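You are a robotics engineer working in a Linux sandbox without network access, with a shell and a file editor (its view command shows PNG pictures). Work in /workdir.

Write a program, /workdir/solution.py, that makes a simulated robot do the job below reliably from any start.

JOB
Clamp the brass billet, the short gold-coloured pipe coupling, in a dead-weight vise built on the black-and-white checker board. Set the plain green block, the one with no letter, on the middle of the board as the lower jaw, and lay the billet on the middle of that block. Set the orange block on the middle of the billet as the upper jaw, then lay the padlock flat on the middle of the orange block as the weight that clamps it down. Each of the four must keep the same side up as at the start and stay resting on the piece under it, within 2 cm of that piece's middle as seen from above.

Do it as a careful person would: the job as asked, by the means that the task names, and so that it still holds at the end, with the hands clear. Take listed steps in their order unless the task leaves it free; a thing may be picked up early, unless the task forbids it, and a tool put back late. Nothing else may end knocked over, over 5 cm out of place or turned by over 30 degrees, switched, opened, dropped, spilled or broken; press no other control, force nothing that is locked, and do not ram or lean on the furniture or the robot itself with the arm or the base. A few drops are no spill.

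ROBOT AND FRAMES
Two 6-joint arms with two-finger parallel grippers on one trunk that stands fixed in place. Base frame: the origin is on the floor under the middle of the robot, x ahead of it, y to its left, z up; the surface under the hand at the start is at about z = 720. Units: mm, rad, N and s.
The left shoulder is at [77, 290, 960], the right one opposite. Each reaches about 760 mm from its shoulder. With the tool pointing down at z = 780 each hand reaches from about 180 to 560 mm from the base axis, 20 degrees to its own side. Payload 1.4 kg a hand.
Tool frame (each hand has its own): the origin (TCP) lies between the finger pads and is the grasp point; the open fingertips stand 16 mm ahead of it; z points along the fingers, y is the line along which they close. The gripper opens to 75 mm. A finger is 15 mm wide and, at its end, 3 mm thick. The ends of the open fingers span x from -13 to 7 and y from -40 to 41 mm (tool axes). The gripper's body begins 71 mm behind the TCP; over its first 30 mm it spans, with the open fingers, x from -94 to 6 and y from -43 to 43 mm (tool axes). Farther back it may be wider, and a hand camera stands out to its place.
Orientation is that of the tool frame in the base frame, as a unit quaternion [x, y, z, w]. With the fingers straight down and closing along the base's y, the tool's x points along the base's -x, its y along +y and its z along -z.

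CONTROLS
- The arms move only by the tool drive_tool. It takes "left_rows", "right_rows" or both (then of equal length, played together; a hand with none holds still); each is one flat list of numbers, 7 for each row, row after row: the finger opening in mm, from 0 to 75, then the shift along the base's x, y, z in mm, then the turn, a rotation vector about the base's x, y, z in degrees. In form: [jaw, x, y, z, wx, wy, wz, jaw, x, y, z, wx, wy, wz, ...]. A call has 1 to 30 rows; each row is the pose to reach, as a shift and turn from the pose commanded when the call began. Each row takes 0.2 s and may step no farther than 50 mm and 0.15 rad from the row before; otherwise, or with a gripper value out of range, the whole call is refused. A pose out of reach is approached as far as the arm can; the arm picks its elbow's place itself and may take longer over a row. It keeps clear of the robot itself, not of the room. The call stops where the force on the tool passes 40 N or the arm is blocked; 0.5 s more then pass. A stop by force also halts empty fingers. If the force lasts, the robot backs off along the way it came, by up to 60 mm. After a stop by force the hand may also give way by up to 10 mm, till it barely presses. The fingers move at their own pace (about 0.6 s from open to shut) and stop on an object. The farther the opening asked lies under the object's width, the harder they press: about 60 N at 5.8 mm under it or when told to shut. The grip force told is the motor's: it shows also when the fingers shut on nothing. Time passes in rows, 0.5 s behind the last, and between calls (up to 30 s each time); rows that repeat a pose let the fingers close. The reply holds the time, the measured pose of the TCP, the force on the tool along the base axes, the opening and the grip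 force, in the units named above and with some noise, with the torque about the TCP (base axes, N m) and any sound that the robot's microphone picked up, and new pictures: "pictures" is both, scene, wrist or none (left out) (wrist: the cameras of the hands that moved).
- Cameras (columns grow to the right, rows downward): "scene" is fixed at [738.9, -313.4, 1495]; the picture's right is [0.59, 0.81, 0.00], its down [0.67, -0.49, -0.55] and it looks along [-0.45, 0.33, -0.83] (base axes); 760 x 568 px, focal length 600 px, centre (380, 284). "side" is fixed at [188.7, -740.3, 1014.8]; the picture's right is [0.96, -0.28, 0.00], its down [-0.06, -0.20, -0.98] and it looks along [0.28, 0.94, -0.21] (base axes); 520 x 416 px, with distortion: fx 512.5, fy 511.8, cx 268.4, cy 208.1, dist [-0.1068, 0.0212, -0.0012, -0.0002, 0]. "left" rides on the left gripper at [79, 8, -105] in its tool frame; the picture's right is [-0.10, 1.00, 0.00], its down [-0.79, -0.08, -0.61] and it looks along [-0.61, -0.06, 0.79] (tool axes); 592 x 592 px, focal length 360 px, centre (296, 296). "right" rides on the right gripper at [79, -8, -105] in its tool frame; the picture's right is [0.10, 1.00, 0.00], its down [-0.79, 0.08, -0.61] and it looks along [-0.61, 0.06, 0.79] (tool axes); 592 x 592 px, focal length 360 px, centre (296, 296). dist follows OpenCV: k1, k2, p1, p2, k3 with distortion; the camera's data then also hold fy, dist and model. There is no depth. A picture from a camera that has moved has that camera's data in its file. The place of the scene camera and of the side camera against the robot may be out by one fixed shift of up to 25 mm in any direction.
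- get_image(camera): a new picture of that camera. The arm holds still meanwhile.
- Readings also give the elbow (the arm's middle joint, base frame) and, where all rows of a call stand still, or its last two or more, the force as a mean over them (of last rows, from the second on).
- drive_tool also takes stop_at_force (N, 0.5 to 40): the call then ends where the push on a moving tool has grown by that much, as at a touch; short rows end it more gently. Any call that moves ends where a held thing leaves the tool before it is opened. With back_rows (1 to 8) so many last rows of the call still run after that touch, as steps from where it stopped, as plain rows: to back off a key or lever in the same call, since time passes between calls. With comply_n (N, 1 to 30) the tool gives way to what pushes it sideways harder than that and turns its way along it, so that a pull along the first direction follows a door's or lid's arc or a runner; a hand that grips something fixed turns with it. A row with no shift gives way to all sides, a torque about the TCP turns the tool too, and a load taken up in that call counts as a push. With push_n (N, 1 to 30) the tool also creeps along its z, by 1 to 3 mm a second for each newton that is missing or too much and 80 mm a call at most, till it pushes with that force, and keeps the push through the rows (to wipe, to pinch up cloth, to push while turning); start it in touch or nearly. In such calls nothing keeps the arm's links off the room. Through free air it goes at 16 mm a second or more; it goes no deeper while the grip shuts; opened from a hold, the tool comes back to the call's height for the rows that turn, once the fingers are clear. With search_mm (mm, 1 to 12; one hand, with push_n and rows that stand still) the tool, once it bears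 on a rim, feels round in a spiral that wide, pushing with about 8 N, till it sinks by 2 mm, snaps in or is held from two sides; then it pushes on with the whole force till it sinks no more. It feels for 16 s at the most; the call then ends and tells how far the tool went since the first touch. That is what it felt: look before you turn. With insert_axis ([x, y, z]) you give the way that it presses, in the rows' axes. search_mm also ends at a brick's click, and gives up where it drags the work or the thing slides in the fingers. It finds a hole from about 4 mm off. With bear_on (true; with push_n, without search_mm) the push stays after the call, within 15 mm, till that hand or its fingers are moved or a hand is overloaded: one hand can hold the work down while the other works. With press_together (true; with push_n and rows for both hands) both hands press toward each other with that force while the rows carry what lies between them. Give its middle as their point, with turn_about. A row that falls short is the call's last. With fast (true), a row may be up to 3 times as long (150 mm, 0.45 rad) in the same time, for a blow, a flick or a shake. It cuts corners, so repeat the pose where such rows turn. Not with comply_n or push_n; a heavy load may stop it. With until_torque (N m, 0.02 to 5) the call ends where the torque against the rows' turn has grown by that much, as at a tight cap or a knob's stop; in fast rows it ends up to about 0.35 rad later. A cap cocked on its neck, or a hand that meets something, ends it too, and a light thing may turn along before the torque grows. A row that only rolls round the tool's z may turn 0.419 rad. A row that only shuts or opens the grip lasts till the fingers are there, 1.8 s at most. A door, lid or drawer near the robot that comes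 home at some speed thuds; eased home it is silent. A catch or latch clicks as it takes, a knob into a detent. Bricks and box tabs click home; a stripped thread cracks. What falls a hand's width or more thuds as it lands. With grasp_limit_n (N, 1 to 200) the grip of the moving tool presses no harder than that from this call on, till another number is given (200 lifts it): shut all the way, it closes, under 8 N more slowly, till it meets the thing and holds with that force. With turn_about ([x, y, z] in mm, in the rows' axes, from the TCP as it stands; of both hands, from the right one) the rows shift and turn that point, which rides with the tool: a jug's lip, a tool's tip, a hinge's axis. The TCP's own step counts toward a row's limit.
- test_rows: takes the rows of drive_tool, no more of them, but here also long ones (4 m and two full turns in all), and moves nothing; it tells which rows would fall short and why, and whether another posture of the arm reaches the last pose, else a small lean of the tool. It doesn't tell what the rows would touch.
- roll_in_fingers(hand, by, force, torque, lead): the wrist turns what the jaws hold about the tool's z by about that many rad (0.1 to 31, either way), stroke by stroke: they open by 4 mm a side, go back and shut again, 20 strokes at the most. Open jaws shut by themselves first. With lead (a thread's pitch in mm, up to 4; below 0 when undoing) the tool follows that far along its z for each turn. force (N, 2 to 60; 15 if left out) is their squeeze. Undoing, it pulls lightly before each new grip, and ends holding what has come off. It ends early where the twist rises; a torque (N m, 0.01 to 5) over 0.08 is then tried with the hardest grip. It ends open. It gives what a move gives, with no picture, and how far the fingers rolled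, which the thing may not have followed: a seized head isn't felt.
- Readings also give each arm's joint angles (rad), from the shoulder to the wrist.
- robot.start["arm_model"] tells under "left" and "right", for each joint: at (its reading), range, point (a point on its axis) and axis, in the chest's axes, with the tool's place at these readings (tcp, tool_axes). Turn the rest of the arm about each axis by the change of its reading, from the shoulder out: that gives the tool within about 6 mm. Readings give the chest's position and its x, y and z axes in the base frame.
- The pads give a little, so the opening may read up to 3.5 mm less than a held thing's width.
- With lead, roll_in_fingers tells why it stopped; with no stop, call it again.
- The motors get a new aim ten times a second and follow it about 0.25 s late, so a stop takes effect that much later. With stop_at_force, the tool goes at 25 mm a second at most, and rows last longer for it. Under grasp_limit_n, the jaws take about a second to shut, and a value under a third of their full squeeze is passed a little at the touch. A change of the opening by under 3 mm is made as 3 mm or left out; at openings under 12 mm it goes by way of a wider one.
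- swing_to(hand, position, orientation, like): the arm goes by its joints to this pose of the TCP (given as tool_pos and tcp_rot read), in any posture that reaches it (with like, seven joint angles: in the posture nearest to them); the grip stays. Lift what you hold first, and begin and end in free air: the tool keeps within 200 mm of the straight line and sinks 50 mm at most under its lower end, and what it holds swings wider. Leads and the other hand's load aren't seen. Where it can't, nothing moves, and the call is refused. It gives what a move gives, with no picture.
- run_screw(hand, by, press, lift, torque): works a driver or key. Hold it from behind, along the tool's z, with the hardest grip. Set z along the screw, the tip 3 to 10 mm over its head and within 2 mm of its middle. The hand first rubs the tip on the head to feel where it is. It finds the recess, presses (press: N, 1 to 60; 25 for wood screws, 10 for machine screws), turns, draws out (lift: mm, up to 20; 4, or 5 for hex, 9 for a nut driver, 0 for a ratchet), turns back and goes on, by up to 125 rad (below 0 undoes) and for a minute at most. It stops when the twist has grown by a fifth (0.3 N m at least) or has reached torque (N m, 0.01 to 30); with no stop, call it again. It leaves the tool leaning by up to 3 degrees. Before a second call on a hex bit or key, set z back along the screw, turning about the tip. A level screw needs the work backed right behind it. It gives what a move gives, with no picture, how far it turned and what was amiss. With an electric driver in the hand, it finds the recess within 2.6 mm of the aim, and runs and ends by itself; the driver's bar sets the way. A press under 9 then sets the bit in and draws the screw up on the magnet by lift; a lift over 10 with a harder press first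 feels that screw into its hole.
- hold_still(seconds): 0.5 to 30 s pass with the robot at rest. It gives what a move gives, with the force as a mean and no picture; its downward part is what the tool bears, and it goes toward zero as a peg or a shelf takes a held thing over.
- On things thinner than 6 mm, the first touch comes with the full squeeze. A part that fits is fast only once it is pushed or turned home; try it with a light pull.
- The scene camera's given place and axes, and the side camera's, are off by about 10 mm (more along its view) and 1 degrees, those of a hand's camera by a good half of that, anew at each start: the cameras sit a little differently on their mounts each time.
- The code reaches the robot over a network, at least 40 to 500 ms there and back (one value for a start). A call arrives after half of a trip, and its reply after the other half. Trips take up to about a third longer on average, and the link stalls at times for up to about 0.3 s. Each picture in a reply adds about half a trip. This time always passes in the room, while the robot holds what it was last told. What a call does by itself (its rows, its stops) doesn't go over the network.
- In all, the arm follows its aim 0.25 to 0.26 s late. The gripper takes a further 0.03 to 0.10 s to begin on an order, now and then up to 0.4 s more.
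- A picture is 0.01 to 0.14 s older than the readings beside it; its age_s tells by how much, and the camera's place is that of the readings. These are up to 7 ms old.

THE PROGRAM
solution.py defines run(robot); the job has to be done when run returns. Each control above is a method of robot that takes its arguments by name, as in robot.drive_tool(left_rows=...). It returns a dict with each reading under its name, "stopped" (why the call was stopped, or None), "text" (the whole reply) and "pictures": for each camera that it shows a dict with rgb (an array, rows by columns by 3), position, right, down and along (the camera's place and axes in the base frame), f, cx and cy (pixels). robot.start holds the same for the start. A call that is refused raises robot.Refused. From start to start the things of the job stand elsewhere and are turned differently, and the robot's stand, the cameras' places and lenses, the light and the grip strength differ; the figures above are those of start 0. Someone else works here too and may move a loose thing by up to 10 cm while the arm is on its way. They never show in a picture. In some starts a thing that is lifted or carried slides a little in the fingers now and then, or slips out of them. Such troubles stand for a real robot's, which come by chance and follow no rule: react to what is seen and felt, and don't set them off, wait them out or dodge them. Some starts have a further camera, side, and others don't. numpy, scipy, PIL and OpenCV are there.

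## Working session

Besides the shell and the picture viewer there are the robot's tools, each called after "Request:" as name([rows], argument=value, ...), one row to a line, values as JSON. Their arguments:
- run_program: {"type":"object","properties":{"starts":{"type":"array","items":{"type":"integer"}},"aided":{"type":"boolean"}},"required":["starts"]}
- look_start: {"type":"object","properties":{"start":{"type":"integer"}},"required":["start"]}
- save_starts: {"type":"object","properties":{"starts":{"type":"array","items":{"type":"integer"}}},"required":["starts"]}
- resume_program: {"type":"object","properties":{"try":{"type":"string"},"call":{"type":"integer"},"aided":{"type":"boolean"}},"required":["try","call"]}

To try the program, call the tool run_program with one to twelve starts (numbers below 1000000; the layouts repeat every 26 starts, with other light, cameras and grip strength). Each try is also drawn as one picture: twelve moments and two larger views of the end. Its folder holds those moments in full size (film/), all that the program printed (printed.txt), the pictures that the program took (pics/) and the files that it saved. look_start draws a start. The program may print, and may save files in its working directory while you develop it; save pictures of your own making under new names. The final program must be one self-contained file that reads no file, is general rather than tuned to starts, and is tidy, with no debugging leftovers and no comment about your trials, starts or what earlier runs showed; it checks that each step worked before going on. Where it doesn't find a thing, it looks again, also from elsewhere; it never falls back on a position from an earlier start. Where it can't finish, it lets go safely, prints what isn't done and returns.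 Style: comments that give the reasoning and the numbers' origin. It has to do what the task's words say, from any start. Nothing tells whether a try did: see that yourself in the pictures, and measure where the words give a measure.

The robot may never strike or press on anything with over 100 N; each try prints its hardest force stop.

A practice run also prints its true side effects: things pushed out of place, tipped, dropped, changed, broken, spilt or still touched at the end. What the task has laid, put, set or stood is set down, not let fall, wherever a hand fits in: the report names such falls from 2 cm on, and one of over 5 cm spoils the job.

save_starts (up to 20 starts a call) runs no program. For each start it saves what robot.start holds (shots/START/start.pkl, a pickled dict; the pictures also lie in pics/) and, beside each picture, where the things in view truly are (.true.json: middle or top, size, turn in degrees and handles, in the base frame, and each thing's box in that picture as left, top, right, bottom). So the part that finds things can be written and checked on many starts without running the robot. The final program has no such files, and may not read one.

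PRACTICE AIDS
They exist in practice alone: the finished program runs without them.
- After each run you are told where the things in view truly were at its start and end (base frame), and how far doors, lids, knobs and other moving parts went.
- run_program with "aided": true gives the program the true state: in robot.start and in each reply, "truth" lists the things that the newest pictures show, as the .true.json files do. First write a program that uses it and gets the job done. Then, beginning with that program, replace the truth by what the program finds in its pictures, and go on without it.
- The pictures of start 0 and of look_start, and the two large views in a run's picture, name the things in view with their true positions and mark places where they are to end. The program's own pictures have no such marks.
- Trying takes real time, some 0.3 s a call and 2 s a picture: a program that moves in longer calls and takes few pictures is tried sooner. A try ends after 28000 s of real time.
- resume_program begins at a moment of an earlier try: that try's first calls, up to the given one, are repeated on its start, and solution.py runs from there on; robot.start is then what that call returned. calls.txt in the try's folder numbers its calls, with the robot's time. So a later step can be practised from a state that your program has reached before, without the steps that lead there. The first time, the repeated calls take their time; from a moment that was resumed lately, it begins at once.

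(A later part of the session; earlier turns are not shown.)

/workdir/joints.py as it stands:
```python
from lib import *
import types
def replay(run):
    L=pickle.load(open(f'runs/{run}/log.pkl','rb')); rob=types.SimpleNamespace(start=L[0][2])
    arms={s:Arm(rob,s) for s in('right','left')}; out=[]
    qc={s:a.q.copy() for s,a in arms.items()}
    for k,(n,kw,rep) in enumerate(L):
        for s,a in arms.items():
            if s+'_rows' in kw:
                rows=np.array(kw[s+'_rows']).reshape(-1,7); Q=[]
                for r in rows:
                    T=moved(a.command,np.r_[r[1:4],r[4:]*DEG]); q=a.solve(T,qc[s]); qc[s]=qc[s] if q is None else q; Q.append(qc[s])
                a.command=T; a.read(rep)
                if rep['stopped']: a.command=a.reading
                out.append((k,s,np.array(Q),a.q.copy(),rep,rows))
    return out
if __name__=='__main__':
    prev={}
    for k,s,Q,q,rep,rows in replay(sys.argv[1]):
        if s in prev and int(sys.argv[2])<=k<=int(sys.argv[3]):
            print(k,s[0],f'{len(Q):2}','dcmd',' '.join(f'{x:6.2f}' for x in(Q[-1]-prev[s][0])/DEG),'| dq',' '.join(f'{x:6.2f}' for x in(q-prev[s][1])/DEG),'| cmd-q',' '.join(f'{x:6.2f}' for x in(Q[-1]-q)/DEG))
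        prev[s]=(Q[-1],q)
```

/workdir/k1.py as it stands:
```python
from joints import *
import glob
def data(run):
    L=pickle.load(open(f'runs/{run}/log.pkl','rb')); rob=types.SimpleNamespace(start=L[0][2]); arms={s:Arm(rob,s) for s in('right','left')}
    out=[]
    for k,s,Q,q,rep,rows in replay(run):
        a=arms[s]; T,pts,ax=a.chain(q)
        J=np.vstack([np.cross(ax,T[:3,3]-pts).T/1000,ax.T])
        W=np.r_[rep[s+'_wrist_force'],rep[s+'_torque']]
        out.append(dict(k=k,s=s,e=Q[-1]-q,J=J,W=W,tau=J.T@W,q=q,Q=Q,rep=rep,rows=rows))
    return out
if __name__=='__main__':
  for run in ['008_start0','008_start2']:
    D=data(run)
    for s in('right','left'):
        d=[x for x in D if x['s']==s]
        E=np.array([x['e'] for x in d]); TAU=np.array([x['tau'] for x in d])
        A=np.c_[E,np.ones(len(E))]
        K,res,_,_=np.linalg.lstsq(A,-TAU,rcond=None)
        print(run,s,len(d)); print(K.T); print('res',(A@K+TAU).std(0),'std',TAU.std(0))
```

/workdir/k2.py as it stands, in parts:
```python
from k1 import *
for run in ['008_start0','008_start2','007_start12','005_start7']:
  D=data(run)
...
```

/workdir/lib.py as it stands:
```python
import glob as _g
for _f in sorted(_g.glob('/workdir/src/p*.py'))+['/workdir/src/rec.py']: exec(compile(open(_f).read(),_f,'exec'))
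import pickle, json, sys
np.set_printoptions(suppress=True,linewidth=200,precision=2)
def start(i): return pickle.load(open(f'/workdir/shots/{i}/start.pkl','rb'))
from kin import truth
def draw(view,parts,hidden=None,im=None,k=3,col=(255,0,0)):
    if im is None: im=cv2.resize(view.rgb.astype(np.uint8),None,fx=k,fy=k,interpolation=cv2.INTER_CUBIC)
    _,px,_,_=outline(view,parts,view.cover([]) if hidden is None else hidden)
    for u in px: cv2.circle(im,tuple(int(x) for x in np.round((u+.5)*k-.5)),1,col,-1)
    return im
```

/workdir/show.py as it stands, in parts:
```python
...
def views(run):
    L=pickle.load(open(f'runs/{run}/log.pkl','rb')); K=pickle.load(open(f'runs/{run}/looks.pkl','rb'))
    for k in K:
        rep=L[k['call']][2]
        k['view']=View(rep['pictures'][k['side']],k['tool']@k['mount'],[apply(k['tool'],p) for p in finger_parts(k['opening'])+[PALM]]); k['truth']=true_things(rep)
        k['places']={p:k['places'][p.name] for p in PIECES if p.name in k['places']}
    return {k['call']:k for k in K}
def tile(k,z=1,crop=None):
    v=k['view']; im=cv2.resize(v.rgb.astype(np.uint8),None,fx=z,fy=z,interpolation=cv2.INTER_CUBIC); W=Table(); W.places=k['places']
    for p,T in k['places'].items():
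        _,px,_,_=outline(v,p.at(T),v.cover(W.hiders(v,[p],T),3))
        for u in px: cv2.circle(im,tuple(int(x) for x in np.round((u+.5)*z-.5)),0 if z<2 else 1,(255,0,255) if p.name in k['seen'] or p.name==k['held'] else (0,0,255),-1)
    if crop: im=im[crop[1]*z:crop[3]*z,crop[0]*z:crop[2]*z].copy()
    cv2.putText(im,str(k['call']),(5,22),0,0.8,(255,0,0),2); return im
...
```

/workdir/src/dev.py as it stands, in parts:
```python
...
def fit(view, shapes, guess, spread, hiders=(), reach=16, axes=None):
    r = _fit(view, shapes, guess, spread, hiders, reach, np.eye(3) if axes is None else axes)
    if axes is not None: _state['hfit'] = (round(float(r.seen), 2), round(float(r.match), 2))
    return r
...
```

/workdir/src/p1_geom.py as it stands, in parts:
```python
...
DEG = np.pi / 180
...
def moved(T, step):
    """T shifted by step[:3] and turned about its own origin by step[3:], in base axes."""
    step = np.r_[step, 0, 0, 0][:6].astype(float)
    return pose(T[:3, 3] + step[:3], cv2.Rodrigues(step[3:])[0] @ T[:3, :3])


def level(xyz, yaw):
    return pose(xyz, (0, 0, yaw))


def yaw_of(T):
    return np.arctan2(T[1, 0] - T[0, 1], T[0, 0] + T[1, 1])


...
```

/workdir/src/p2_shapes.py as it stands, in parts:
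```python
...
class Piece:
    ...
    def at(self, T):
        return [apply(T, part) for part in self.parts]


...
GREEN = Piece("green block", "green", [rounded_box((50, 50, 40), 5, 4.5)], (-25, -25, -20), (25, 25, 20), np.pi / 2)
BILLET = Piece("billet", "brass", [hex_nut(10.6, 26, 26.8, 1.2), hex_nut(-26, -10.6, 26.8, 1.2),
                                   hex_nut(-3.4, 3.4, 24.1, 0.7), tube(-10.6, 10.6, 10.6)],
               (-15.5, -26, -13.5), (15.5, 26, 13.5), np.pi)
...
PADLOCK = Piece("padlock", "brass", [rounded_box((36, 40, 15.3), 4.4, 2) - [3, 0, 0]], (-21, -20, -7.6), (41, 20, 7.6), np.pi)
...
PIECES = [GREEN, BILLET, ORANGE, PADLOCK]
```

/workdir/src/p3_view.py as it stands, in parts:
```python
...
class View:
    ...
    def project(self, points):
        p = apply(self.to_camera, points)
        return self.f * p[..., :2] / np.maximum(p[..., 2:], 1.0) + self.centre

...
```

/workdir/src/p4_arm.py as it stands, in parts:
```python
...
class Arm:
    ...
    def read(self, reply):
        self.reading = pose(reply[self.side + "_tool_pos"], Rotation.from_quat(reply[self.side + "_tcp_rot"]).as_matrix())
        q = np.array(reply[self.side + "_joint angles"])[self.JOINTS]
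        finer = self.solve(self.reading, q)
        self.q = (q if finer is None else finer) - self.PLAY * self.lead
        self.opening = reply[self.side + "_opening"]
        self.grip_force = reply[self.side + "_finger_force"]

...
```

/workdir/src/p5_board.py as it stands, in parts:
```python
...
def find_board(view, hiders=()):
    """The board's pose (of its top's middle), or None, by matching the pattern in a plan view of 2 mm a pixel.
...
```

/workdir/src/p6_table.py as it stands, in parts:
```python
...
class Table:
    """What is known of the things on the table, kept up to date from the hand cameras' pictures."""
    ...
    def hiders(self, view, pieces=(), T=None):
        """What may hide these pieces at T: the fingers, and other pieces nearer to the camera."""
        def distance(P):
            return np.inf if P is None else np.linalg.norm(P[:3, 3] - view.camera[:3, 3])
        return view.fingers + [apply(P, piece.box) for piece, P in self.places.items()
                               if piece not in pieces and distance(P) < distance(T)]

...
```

```bash
cd /workdir && cat > k3.py <<'E'
from k1 import *
def seqs(run,s):
    d=[x for x in data(run) if x['s']==s]; out=[]
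    for i in range(1,len(d)):
        x=d[i]
        if x['rep']['stopped'] or d[i-1]['rep']['stopped']: continue
        if np.abs(x['Q']-d[i-1]['Q'][-1]).max()<1e-5: continue
        # final q: after following still calls
        q=x['q']
        if i+1<len(d) and len(d[i+1]['Q'])==1 and np.abs(d[i+1]['Q'][-1]-x['Q'][-1]).max()<1e-5: q=d[i+1]['q']
        Q=x['Q']; q0=d[i-1]['q']
        if len(Q)>9: q0=Q[-10]; Q=Q[-9:]
        Q=np.r_[np.repeat(Q[:1],9-len(Q),0),Q]
        out.append(dict(k=x['k'],Q=Q,q0=q0,q=q,J=x['J'],held=x['rep'][s+'_finger_force']>10,z=x['rep'][s+'_tool_pos'][2]))
    return out
def sim(S,K,f,b):
    q=S['q0'].copy()
    for r in range(9):
        qc=S['Q'][:,r]; prev=q.copy(); q=q.copy()
        for it in range(40):
            for j in range(6):
                tau=np.einsum('nk,nk->n',K[:,j],qc-q)+b[:,j]+K[:,j,j]*(q[:,j]-prev[:,j])
                q[:,j]=prev[:,j]+np.sign(tau)*np.maximum(np.abs(tau)-f[j],0)/K[:,j,j]
    return q
def model(x,S,kind):
    J=S['J']; kq=np.exp(x[:6]); f=np.exp(x[6:12]); 
    K=np.tile(np.diag(kq),(len(J),1,1))
    if kind=='cart':
        K=K+np.einsum('nij,i,nik->njk',J,np.r_[[np.exp(x[12])]*3,[np.exp(x[13])]*3],J)
    b=x[14:20][None]*0.1+J[:,2,:]*(x[20]+x[21]*S['held'][:,None])
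    return K,f,b
if __name__=='__main__':
  for run,s in [('008_start0','right'),('008_start2','right'),('007_start12','right'),('005_start7','right')]:
    d=seqs(run,s); S={k:np.array([x[k] for x in d]) for k in d[0]}
    for kind in('diag','cart'):
        x0=np.r_[np.log([30,40,30,10,8,5]),np.log([.2,.5,.3,.08,.05,.03]),np.log([200,5]),np.zeros(8)]
        def res(x):
            e=sim(S,*model(x,S,kind))-S['q']; c=np.einsum('nij,nj->ni',S['J'],e)
            return np.r_[(c*np.r_[[1000]*3,[100]*3]).ravel(),(x-x0)*np.r_[[.3]*7,10,[.3]*6,[.5]*8]]
        r=least_squares(res,x0,loss='soft_l1',max_nfev=25,diff_step=None,x_scale=1.0); x=r.x
        c=r.fun[:-22].reshape(-1,6)
        print(run,kind,len(d),'rms',c.std(0),'med',np.median(np.abs(c),0),'\n   kq',np.exp(x[:6]),'f',np.exp(x[6:12]),'kx',np.exp(x[12:14]),'b',x[14:])
E
time python3 k3.py
```

```text
008_start0 diag 39 rms [1.16 0.7  1.86 0.3  0.48 0.25] med [0.62 0.42 0.68 0.2  0.33 0.19] 
   kq [35.37 34.82 30.67  6.55  8.73  5.58] f [0.14 0.5  0.21 0.02 0.05 0.03] kx [200.   5.] b [-0.24 -0.4   0.39 -0.24 -0.06 -0.03 -0.26 -0.02]
008_start0 cart 39 rms [1.17 0.74 1.78 0.29 0.47 0.24] med [0.54 0.59 0.84 0.23 0.34 0.13] 
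   kq [72.57 31.18 11.81 39.7   7.96  4.76] f [0.31 0.5  0.09 0.19 0.05 0.03] kx [0.86 1.41] b [-0.46  0.03 -0.28 -0.42 -0.06 -0.01 -0.22 -0.02]
008_start2 diag 29 rms [0.69 0.65 1.52 0.27 0.35 0.23] med [0.55 0.45 0.97 0.19 0.27 0.16] 
   kq [44.18 36.11 13.49 10.16 16.78  5.7 ] f [0.12 0.5  0.07 0.03 0.07 0.03] kx [200.   5.] b [-0.2   1.51  0.23  0.08 -0.17 -0.07  0.08 -0.11]
008_start2 cart 29 rms [0.75 0.66 1.39 0.27 0.34 0.22] med [0.5  0.45 0.91 0.19 0.2  0.15] 
   kq [23.62 31.42  5.41 36.76  8.01  4.55] f [0.07 0.5  0.03 0.13 0.04 0.02] kx [0.55 0.79] b [-0.09  0.77  0.12 -0.71 -0.09 -0.07 -0.01 -0.07]
007_start12 diag 41 rms [0.71 0.69 1.01 0.32 0.39 0.24] med [0.48 0.44 0.42 0.27 0.19 0.18] 
   kq [33.31 36.27 23.89  7.4   9.48  5.77] f [0.09 0.5  0.17 0.04 0.03 0.03] kx [200.   5.] b [ 0.51 -0.02 -0.44 -0.02  0.09  0.08 -0.13  0.  ]
007_start12 cart 41 rms [0.73 0.66 1.02 0.28 0.4  0.23] med [0.53 0.48 0.47 0.22 0.21 0.14] 
   kq [ 4.19 34.81 59.05 34.4   5.49  5.32] f [0.01 0.5  0.43 0.19 0.03 0.03] kx [1.52 0.82] b [ 0.06 -0.3  -0.44  0.13  0.03  0.01 -0.18  0.  ]Traceback (most recent call last):
  File "/workdir/k3.py", line 34, in <module>
    d=seqs(run,s); S={k:np.array([x[k] for x in d]) for k in d[0]}
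                                                             ~^^^
IndexError: list index out of range

real	0m41.202s
user	0m41.202s
sys	0m0.144s
```

```bash
cd /workdir && cat > v1.py <<'E'
from show import *
V=views('008_start0')
ims=[]
for c in (70,76,81,88,102,67):
    k=V[c]; u=k['view'].project(k['places'][BILLET][:3,3]).astype(int); r=100 if c in(70,76,81,102) else 66
    z=3 if r==100 else 4
    x0=int(np.clip(u[0]-r,0,592-2*r)); y0=int(np.clip(u[1]-r*3//4,0,592))
    im=tile(k,z,(x0,y0,x0+2*r,y0+r*3//2)); ims.append(cv2.resize(im,(600,450)))
cv2.imwrite('viz/a.png',np.vstack([np.hstack(ims[:3]),np.hstack(ims[3:])])[:,:,::-1])
E
python3 v1.py; cat f1.py | head -60
```

```text
exec(open('src/p1_geom.py').read()); exec(open('src/p3_view.py').read())
from shapes_dev import *
import pickle
np.set_printoptions(suppress=True,linewidth=200,precision=2)
def campose(p): return pose(p['position'],nearest_rotation(np.array([p['right'],p['down'],p['along']]).T))
def draw(view,parts,hidden=None,im=None,k=3,col=(255,0,0)):
    if im is None: im=cv2.resize(view.rgb.astype(np.uint8),None,fx=k,fy=k,interpolation=cv2.INTER_CUBIC)
    _,px,_,_=outline(view,parts,view.cover([]) if hidden is None else hidden)
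    for u in px: cv2.circle(im,tuple(int(x) for x in np.round((u+.5)*k-.5)),1,col,-1)
    return im
def shape_step(items,mk,p,sig,mat):
    """items: (view,T,guess,spread,hiders); one Gauss-Newton step on the shape with poses marginalised"""
    n=len(p); H=np.diag(1/np.square(sig)); g=np.zeros(n); rms=[]
    base=mk(p); dv=[mk(p+0.05*np.eye(n)[i]) for i in range(n)]
    for view,T,guess,spread,hid in items:
        parts=[apply(T,x) for x in base]
        pts,px,nr,_=outline(view,parts,view.cover(hid,3))
        if len(pts)<10: continue
        miss,clear=find_edges(view,mat,px,nr,3)
        pc=apply(view.to_camera,pts); pull=np.c_[nr,-np.sum(nr*pc[:,:2],1)/pc[:,2]]*view.f/pc[:,2:]@view.camera[:3,:3].T
        Jp=np.c_[pull,np.cross(pts-T[:3,3],pull)]
        def sd(parts):
            o=[]
            for x in parts:
                h=cv2.convexHull(view.project(x).astype(np.float32))
                o.append([cv2.pointPolygonTest(h,(float(u[0]),float(u[1])),True) for u in px])
            return np.max(o,0)
        s0=sd(parts); Js=np.array([(sd([apply(T,x) for x in d])-s0)/0.05 for d in dv]).T
        w=clear/(1+miss**2)**2; J=np.c_[Jp,Js]; A=J.T@(J*w[:,None]); b=J.T@(w*miss)
        P=np.diag(1/np.square(spread)); A[:6,:6]+=P; b[:6]+=P@difference(guess,T)
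        K=A[6:,:6]@np.linalg.inv(A[:6,:6]); H+=A[6:,6:]-K@A[:6,6:]; g+=b[6:]-K@b[:6]; rms.append(np.median(np.abs(miss)))
    return p+np.linalg.solve(H,g),np.mean(rms),np.sqrt(np.diag(np.linalg.inv(H)))
if __name__=='__main__':
    V=[]
    for i in range(40):
        s=pickle.load(open(f'shots/{i}/start.pkl','rb'))
        for h in('left','right'):
            T=pose(s[h+'_tool_pos'],Rotation.from_quat(s[h+'_tcp_rot']).as_matrix())
            V.append(View(s['pictures'][h],inv(T)@campose(s['pictures'][h])))
    p=np.array([-3,2.7,-11,7.5,-55,26,-4.6,16,-63,6.5,16.])
    mk=lambda p: finger(p,37.5,1)+finger(p,37.5,-1)
    hid=[np.array([[x,y,z] for x in(-94,12) for y in(-80,80) for z in(-42,-70)],float)]
    spread=np.array([4,4,4,.01,.01,.01]); Ts=[np.eye(4)]*len(V)
    for it in range(3):
        F=[fit(v,[('dark',mk(p))],np.eye(4),spread,hid,40) for v in V]
        items=[(v,f.T,np.eye(4),spread,hid) for v,f in zip(V,F) if f.match>np.median([f.match for f in F])-0.1]
        for _ in range(1): p,r,sd=shape_step(items,mk,p,[1,1,2,1,.01,2,1,.001,3,.001,.001],'dark')
        D=np.array([difference(x[1],np.eye(4)) for x in items])*[1,1,1,57,57,57]
        print(p,round(r,2),len(items),np.median([f.match for f in F]).round(2),D.mean(0),D.std(0))
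    cv2.imwrite('viz/a.png',np.vstack([draw(V[k],[apply(F[k].T,x) for x in mk(p)],V[k].cover(hid))[660:1200,200:1600] for k in(1,2)])[:,:,::-1])
```

View /workdir/viz/a.png

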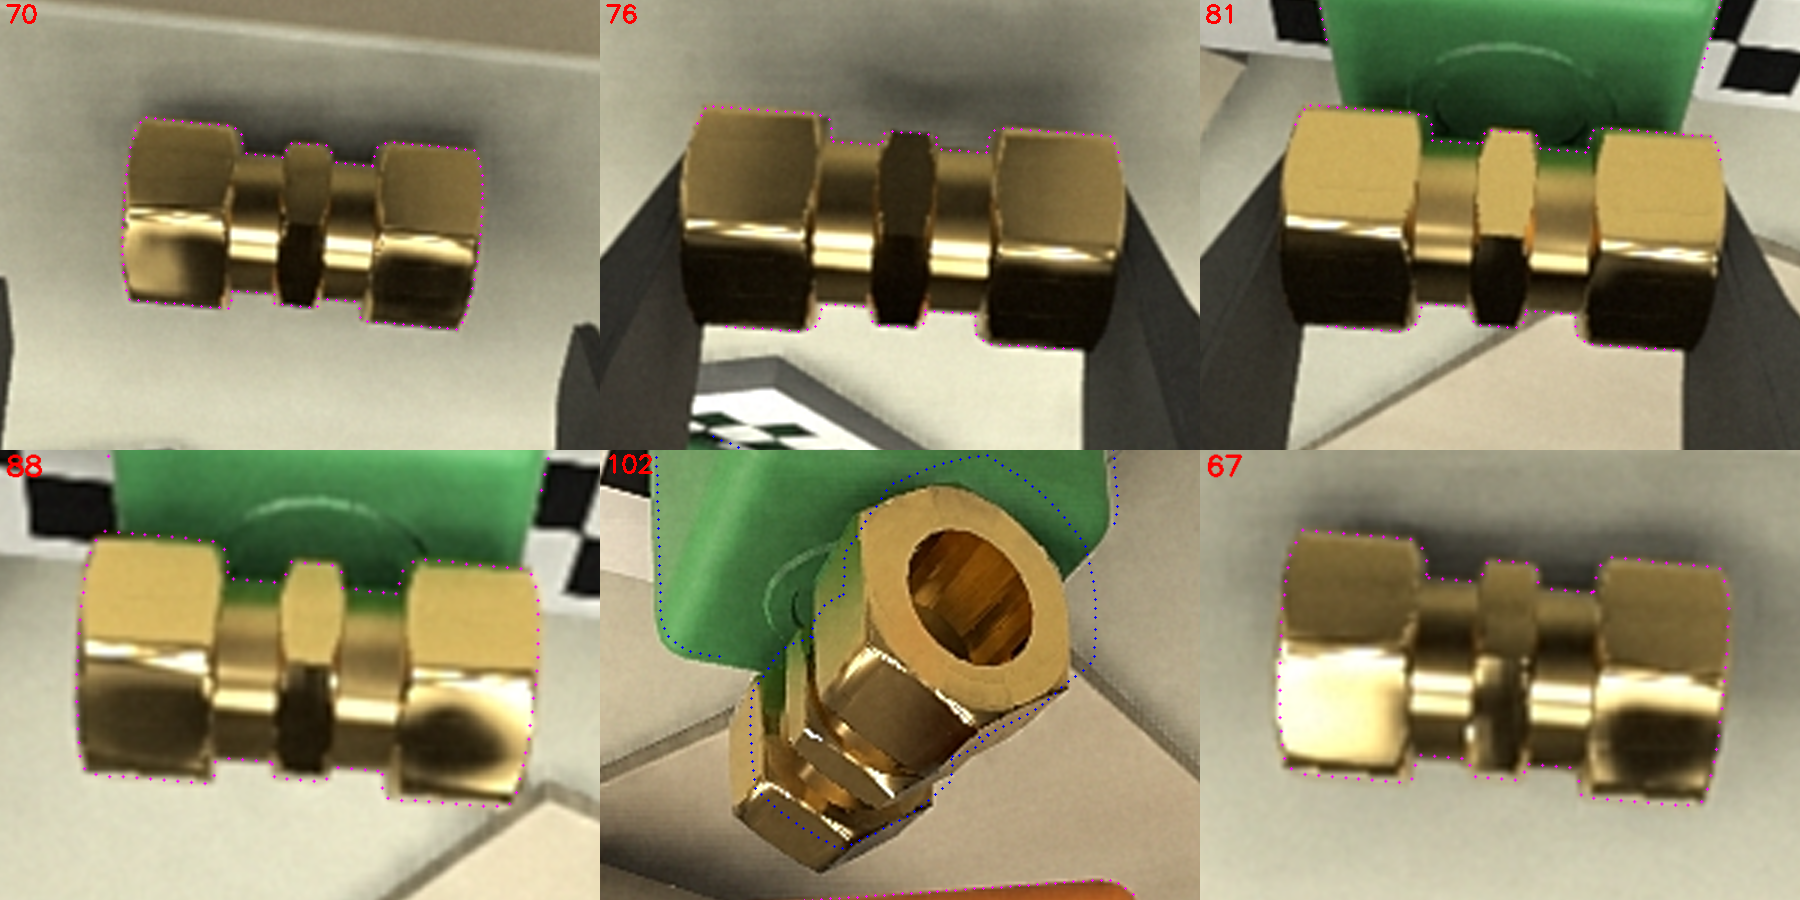

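```bash
cd /workdir && cat > v2.py <<'E'
from show import *
V=views('008_start0')
for c in (64,67,78,81,85,88,92,95,97,100,102):
    k=V[c]; v=k['view']; W=Table(); W.places=dict(k['places'])
    out=[]
    for it in range(3):
      for p in (GREEN,BILLET):
        T=W.places[p]
        if it==0 and p is BILLET and c>=85: T=moved(T,W.places[GREEN][:3,3]+[1,-1,33.5]-T[:3,3])
        r=fit(v,[p.shape],level(T[:3,3],yaw_of(T)),[8,8,8,.5*DEG,.5*DEG,6*DEG],v.fingers+[x for q,P in W.places.items() if q is not p and (q is not GREEN) for x in q.at(P)],reach=26)
        W.places[p]=r.T
        if it==2: out.append(f"{p.name[:3]} d{np.linalg.norm(r.T[:3,3]-v.camera[:3,3]):.0f} {r.T[:3,3].round(1)} s{r.seen:.2f} m{r.match:.2f}")
    tr=k['truth']
    print(c,k['side'][0],*out,'rel',(W.places[BILLET]-W.places[GREEN])[:3,3].round(1),'true',np.array(tr['billet']['centre'])-tr['green']['centre'] if 'billet' in tr and 'green' in tr else '')
    k['places']=W.places; k['seen']=[p.name for p in PIECES]
ims=[tile(V[102],3,(150,0,400,220)),tile(V[88],3,(170,0,420,220))]
cv2.imwrite('viz/a.png',np.hstack(ims)[:,:,::-1])
E
python3 v2.py
```

```text
64 r gre d202 [600.3 -40.3 749.2] s1.00 m0.92 bil d211 [394.3  19.7 733. ] s0.00 m0.00 rel [-206.1   59.9  -16.2] true [-204.   64.  -16.]
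67 r gre d395 [604.1 -41.9 748. ] s0.82 m0.89 bil d214 [398.1  19.1 730.2] s1.00 m0.87 rel [-206.    61.   -17.8] true [-204.   64.  -16.]
78 r gre d172 [599.5 -40.8 749.4] s0.75 m0.97 bil d142 [598.3 -43.9 797.8] s0.69 m0.73 rel [-1.2 -3.2 48.4] true [-2. -3. 48.]
81 r gre d164 [599.4 -40.6 749.7] s0.68 m0.92 bil d142 [598.9 -41.1 788.6] s0.69 m0.71 rel [-0.5 -0.5 38.9] true [-1.  0. 39.]
85 r gre d159 [600.1 -41.3 749.2] s0.66 m0.94 bil d142 [602.4 -40.8 782.4] s0.69 m0.68 rel [ 2.3  0.5 33.2] true [ 1. -1. 34.]
88 r gre d222 [598.5 -40.9 751.6] s0.60 m0.91 bil d205 [602.2 -39.8 782.1] s1.00 m0.77 rel [ 3.8  1.1 30.5] true [ 1. -1. 34.]
92 l gre d354 [599.6 -42.2 748.1] s0.66 m0.80 bil d353 [602.4 -44.7 781.8] s0.53 m0.94 rel [ 2.8 -2.5 33.7] true [ 1. -1. 34.]
95 l gre d333 [599.  -41.2 748.8] s0.63 m0.82 bil d331 [599.5 -42.  783.7] s0.44 m0.81 rel [ 0.5 -0.9 34.9] true [ 1. -1. 34.]
97 l gre d294 [597.2 -38.9 749.1] s0.54 m1.00 bil d296 [598.4 -40.4 782.5] s0.00 m0.00 rel [ 1.2 -1.5 33.4] true [ 1. -1. 34.]
100 l gre d302 [599.9 -43.1 749.2] s0.75 m0.94 bil d303 [602.2 -43.6 783.9] s0.43 m0.75 rel [ 2.4 -0.5 34.7] true [ 1. -1. 34.]
102 l gre d176 [599.4 -43.9 749.9] s0.54 m0.93 bil d158 [600.1 -43.7 784. ] s1.00 m0.72 rel [ 0.8  0.2 34.1] true [ 1. -1. 34.]
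```

View /workdir/viz/a.png

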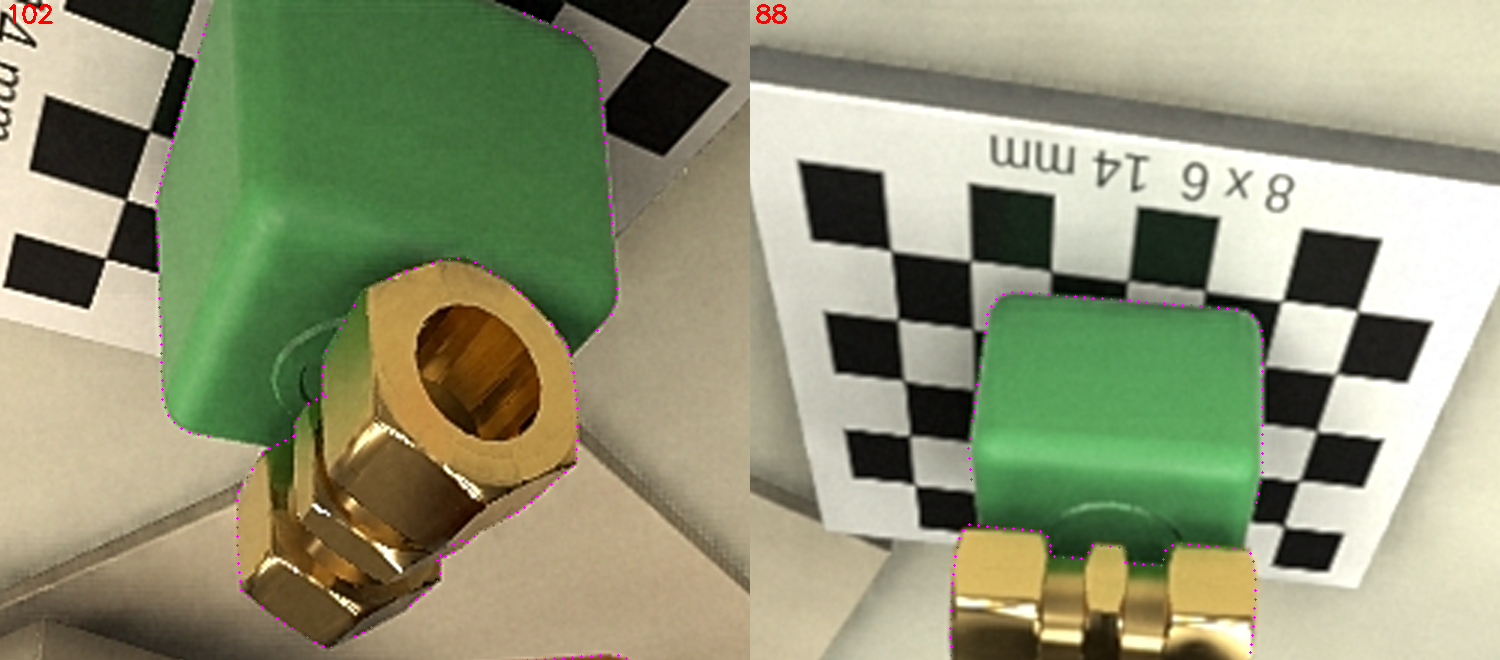

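```bash
cd /workdir && grep -v follow runs/008_start2/out.txt | cut -c1-200 | head -20; cat > v3.py <<'E'
from show import *
V=views('008_start2')
cs=sorted(V)[:4]
cv2.imwrite('viz/a.png',np.hstack([tile(V[c]) for c in cs[2:]])[:,:,::-1])
for c in sorted(V):
    k=V[c]; W=Table(); W.board=k['board']; W.places=dict(k['places']); W.places.pop(PADLOCK,None)
    b=find_board(k['view'],W.hiders(k['view'])); print(c,None if b is None else (b-k['board'])[:2,3])
V=views('008_start0')
import time
for c in sorted(V):
    k=V[c]; W=Table(); W.board=k['board']; W.places=dict(k['places']); t=time.time()
    b=find_board(k['view'],W.hiders(k['view'])); print(c,None if b is None else (b-k['board'])[:2,3],round(time.time()-t,2))
E
python3 v3.py
```

```text
[28 68s] calibrated [517.2 -79.8 730.   35.6   0.    0. ] [array([ 0.3,  0.5,  0.4,  2.1,  1.2, -1.8, -0.1,  0.1, -0.1, -0.7, -0.5]), array([ 0.8,  0.8, -0.1,  1.3,  0.9, -0.9, -0. ,  0.2,  0.3,  0.6,
[30 74s] look left tool [ 440.2  167.5 1040. ] open 74.9 seen ['orange'] lost ['green', 'billet', 'padlock'] stack 0
[32 78s] look left tool [ 370.7  149.9 1011.8] open 74.9 seen ['green', 'billet', 'orange'] lost ['padlock'] stack 0
[35 87s] look right tool [ 440.  -166.3 1040.8] open 74.9 seen [] lost ['padlock'] stack 0
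[37 90s] look right tool [ 370.3 -148.9 1011. ] open 74.9 seen ['green', 'billet', 'orange'] lost ['padlock'] stack 0
[37 90s] TAKE green block right heading 30 tilt 20 open 75.0 [383.1 126.2 736.2  30.5  -0.   -0. ]
[40 97s] look right tool [362.2 114.3 812.9] open 74.9 seen ['green', 'orange'] lost ['padlock'] stack 0
[42 100s] look right tool [365.  116.9 791.1] open 74.9 seen ['green', 'orange'] lost ['padlock'] stack 0
[48 108s] look right tool [378.8 124.7 741.3] open 74.9 seen ['green'] lost ['padlock'] stack 0
[54 114s] look right tool [379.2 125.1 744.7] open 74.9 seen ['green'] lost ['padlock'] stack 0
[57 119s] look right tool [379.4 122.6 756. ] open 49.1 seen [] lost ['padlock'] stack 0
      held green in hand [ 0.3 -0.2  5.1] pose [ 3.808e+02  1.232e+02  7.511e+02  3.020e+01 -0.000e+00  1.000e-01] fit (0.67, 0.97)
[57 119s] PUT green block None
[59 125s] look right tool [516.  -79.7 776.8] open 49.1 seen ['orange'] lost ['padlock'] stack 0
      held green in hand [0.6 0.1 4.6] pose [ 5.168e+02 -7.910e+01  7.723e+02  3.060e+01  7.000e-01  1.000e-01] fit (0.67, 0.99)
      offset [-0.3  0.7 22.3] true [ 2. -2. 48.] yaw -149.0 
[62 129s] look right tool [515.5 -80.1 759.2] open 49.1 seen ['orange'] lost ['padlock'] stack 0
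      held green in hand [ 0.7 -0.1  4.4] pose [ 5.164e+02 -7.980e+01  7.549e+02  2.950e+01  1.000e-01  4.000e-01] fit (0.67, 0.98)
      offset [-0.8  0.   4.9] true [ 2. -3. 31.] yaw -150.0 
[65 133s] look right tool [516.3 -77.8 753.9] open 49.1 seen ['orange'] lost ['padlock'] stack 0
30 [ 2.82 -0.16]
32 [0.82 1.84]
35 [ 2.82 -0.16]
37 [-1.18 -0.16]
40 None
42 None
48 None
54 None
57 None
59 [-1.18 -0.16]
62 [-1.18 -0.16]
65 [-1.18 -0.16]
68 [-1.18 -0.16]
71 [-1.18 -0.16]
30 [-1.34  2.04] 0.5
32 [-3.34  0.04] 0.51
35 [0.66 0.04] 0.5
37 [-3.34  0.04] 0.5
40 [-7.34 12.04] 0.49
46 None 0.51
48 None 0.5
51 None 0.5
53 [0.66 0.04] 0.5
59 [0.66 0.04] 0.5
61 [0.66 0.04] 0.49
64 [0.66 2.04] 0.49
67 None 0.5
70 None 0.49
73 None 0.49
76 None 0.49
78 [0.66 0.04] 0.49
81 [0.66 2.04] 0.49
85 [0.66 0.04] 0.49
88 [0.66 2.04] 0.5
92 [-5.34  2.04] 0.49
95 None 0.5
97 None 0.51
100 [-3.34  2.04] 0.51
102 None 0.5
```

View /workdir/viz/a.png

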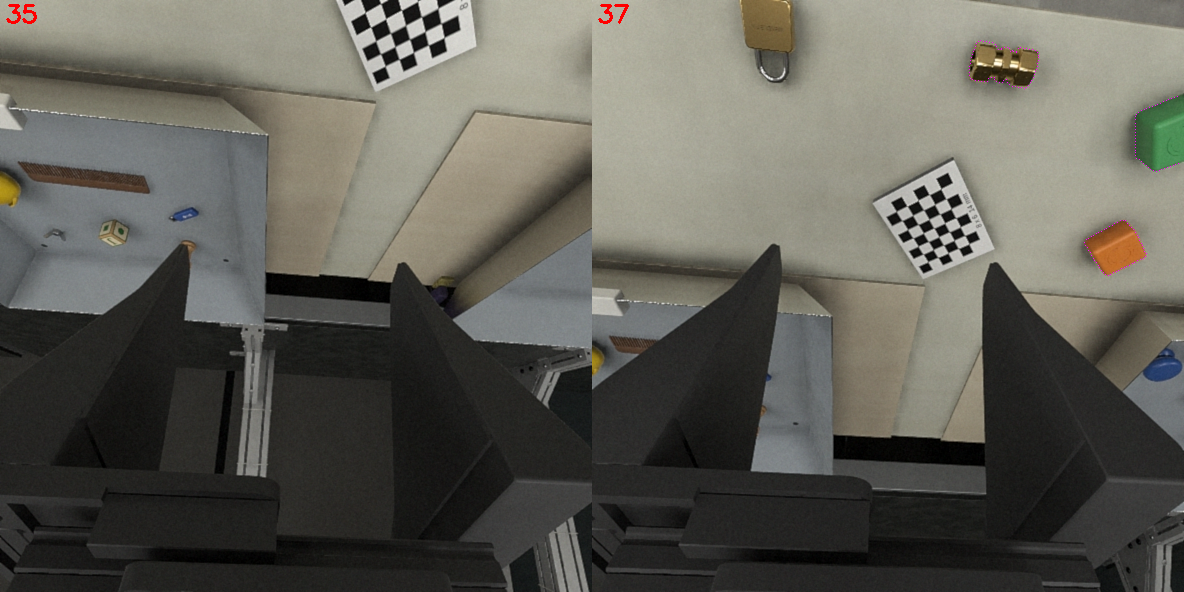

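```bash
cd /workdir && cat > k4.py <<'E'
from k1 import *
R=[]
for run in ['008_start0','008_start2','007_start12','007_start9','007_start18','006_start7']:
  try: D=data(run)
  except Exception as e: print(run,e); continue
  for s in('right','left'):
    d=[x for x in D if x['s']==s]; E=[];Ld=[];Js=[];long=[];held=[]
    for i in range(1,len(d)):
        x=d[i]; Q=np.r_[d[i-1]['Q'][-1:],x['Q']]
        if np.abs(np.diff(Q,axis=0)).max()<1e-5 or x['rep']['stopped']: continue
        lead=np.zeros(6)
        for dq in np.diff(Q,axis=0): lead=np.clip(lead+dq/(np.array([.25,.8,.5,.35,.3,.3])*DEG),-1,1)
        E.append(x['e']/DEG); Ld.append(lead); Js.append(x['J']); long.append(len(Q)>10); held.append(x['rep'][s+'_finger_force']>10)
    if len(E)<6: continue
    E=np.array(E);Ld=np.array(Ld);long=np.array(long); Js=np.array(Js)
    out=[]
    for j in range(6):
        m=(np.abs(Ld[:,j])==1); c=np.linalg.lstsq(np.c_[np.ones(m.sum()),Ld[m,j]],E[m,j],rcond=None)[0]; out.append(c)
    out=np.array(out); print(run,s,len(E),'bias',out[:,0],'lag',out[:,1])
    res=E-Ld*np.array([.22,.75,.42,.28,.28,.28])
    for g in (0,.5,1):
        e=np.einsum('nij,nj->ni',Js[1:,:3],(res[1:]-g*res[:-1])*DEG*(np.abs(Ld[1:])==1)*(np.abs(Ld[:-1])==1))*1000
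        print('    g',g,'long',np.sqrt((e[long[1:]]**2).mean(0)),'short',np.sqrt((e[~long[1:]]**2).mean(0)))
E
python3 k4.py 2>&1 | grep -v -i warn
```

```text
  print('    g',g,'long',np.sqrt((e[long[1:]]**2).mean(0)),'short',np.sqrt((e[~long[1:]]**2).mean(0)))
  ret = um.true_divide(
008_start0 right 39 bias [ 0.05 -0.05 -0.3   0.07  0.05  0.05] lag [0.21 0.8  0.5  0.35 0.33 0.32]
    g 0 long [1.36 1.12 2.38] short [1.23 0.74 1.29]
    g 0.5 long [1.43 1.01 1.95] short [0.87 0.64 1.51]
    g 1 long [1.73 1.21 2.26] short [1.21 0.89 2.38]
008_start0 left 15 bias [-0.09 -0.02 -0.17 -0.04 -0.02  0.01] lag [0.34 0.84 0.58 0.38 0.44 0.38]
    g 0 long [0.91 0.81 1.47] short [1.15 0.46 1.29]
    g 0.5 long [0.92 1.21 1.4 ] short [0.81 0.41 1.28]
    g 1 long [1.24 1.71 1.73] short [0.68 0.44 1.69]
008_start2 right 29 bias [ 0.02 -0.16 -0.08 -0.05  0.06  0.08] lag [0.18 0.72 0.34 0.25 0.3  0.27]
    g 0 long [1.22 0.83 1.4 ] short [1.35 1.38 1.44]
    g 0.5 long [1.15 0.77 0.82] short [1.6  1.92 1.76]
    g 1 long [1.23 0.8  1.28] short [2.02 2.48 2.2 ]
008_start2 left 9 bias [ 0.    0.19 -0.53  0.31  0.09  0.  ] lag [0.24 0.77 0.53 0.29 0.46 0.34]
    g 0 long [1.13 0.74 1.78] short [nan nan nan]
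    g 0.5 long [0.96 1.   1.35] short [nan nan nan]
    g 1 long [1.02 1.47 1.54] short [nan nan nan]
007_start12 right 41 bias [-0.04 -0.09 -0.1  -0.05  0.03 -0.02] lag [0.16 0.71 0.58 0.48 0.32 0.27]
    g 0 long [0.83 0.67 1.17] short [1.02 0.83 1.08]
    g 0.5 long [1.06 0.8  1.93] short [0.98 1.08 0.99]
    g 1 long [1.7  1.15 3.22] short [1.1  1.45 1.01]
007_start12 left 22 bias [-0.06  0.04 -0.01 -0.01 -0.08 -0.11] lag [0.19 0.59 0.37 0.27 0.31 0.33]
    g 0 long [0.5  0.7  0.94] short [0.73 0.53 1.04]
    g 0.5 long [0.57 0.65 1.12] short [0.93 0.62 1.23]
    g 1 long [0.79 0.66 1.7 ] short [1.18 0.95 1.41]
007_start9 right 37 bias [-0.05 -0.05  0.01 -0.04 -0.13 -0.12] lag [0.17 0.59 0.38 0.31 0.35 0.33]
    g 0 long [0.88 0.69 1.4 ] short [0.49 0.66 1.21]
    g 0.5 long [0.88 0.68 1.64] short [0.5  0.79 1.48]
    g 1 long [1.04 0.85 2.15] short [0.62 0.95 1.91]
007_start9 left 38 bias [ 0.07 -0.06  0.   -0.09  0.11  0.04] lag [0.19 0.55 0.38 0.33 0.29 0.29]
    g 0 long [0.6  0.64 1.15] short [0.63 0.45 0.47]
    g 0.5 long [0.56 0.58 1.15] short [0.71 0.55 0.75]
    g 1 long [0.67 0.62 1.37] short [0.95 0.8  1.11]
007_start18 right 41 bias [ 0.06  0.04 -0.1  -0.06  0.08  0.08] lag [0.15 0.62 0.42 0.35 0.33 0.28]
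    g 0 long [0.73 0.79 0.79] short [0.58 0.87 0.54]
    g 0.5 long [0.9  0.83 0.92] short [0.72 0.77 0.75]
    g 1 long [1.23 1.15 1.28] short [1.   0.81 1.03]
007_start18 left 20 bias [-0.05 -0.07 -0.24  0.1  -0.06 -0.07] lag [0.23 0.66 0.56 0.32 0.37 0.35]
    g 0 long [0.92 0.74 2.26] short [0.82 0.72 1.38]
    g 0.5 long [0.7  0.57 2.21] short [1.07 0.81 1.59]
    g 1 long [0.8  0.72 2.68] short [1.39 0.96 2.05]
006_start7 right 36 bias [-0.04 -0.03 -0.03  0.01  0.01 -0.04] lag [0.23 0.57 0.33 0.33 0.27 0.28]
    g 0 long [0.81 0.88 0.86] short [0.48 0.39 0.7 ]
    g 0.5 long [0.85 0.87 1.2 ] short [0.57 0.37 0.81]
    g 1 long [1.12 0.96 1.75] short [0.86 0.51 1.  ]
006_start7 left 25 bias [ 0.02  0.01 -0.15  0.03  0.01 -0.05] lag [0.19 0.57 0.41 0.28 0.35 0.28]
    g 0 long [0.81 0.44 1.44] short [0.66 0.6  0.63]
    g 0.5 long [0.98 0.48 1.7 ] short [0.81 0.77 0.85]
    g 1 long [1.33 0.63 2.24] short [1.14 1.02 1.2 ]
```

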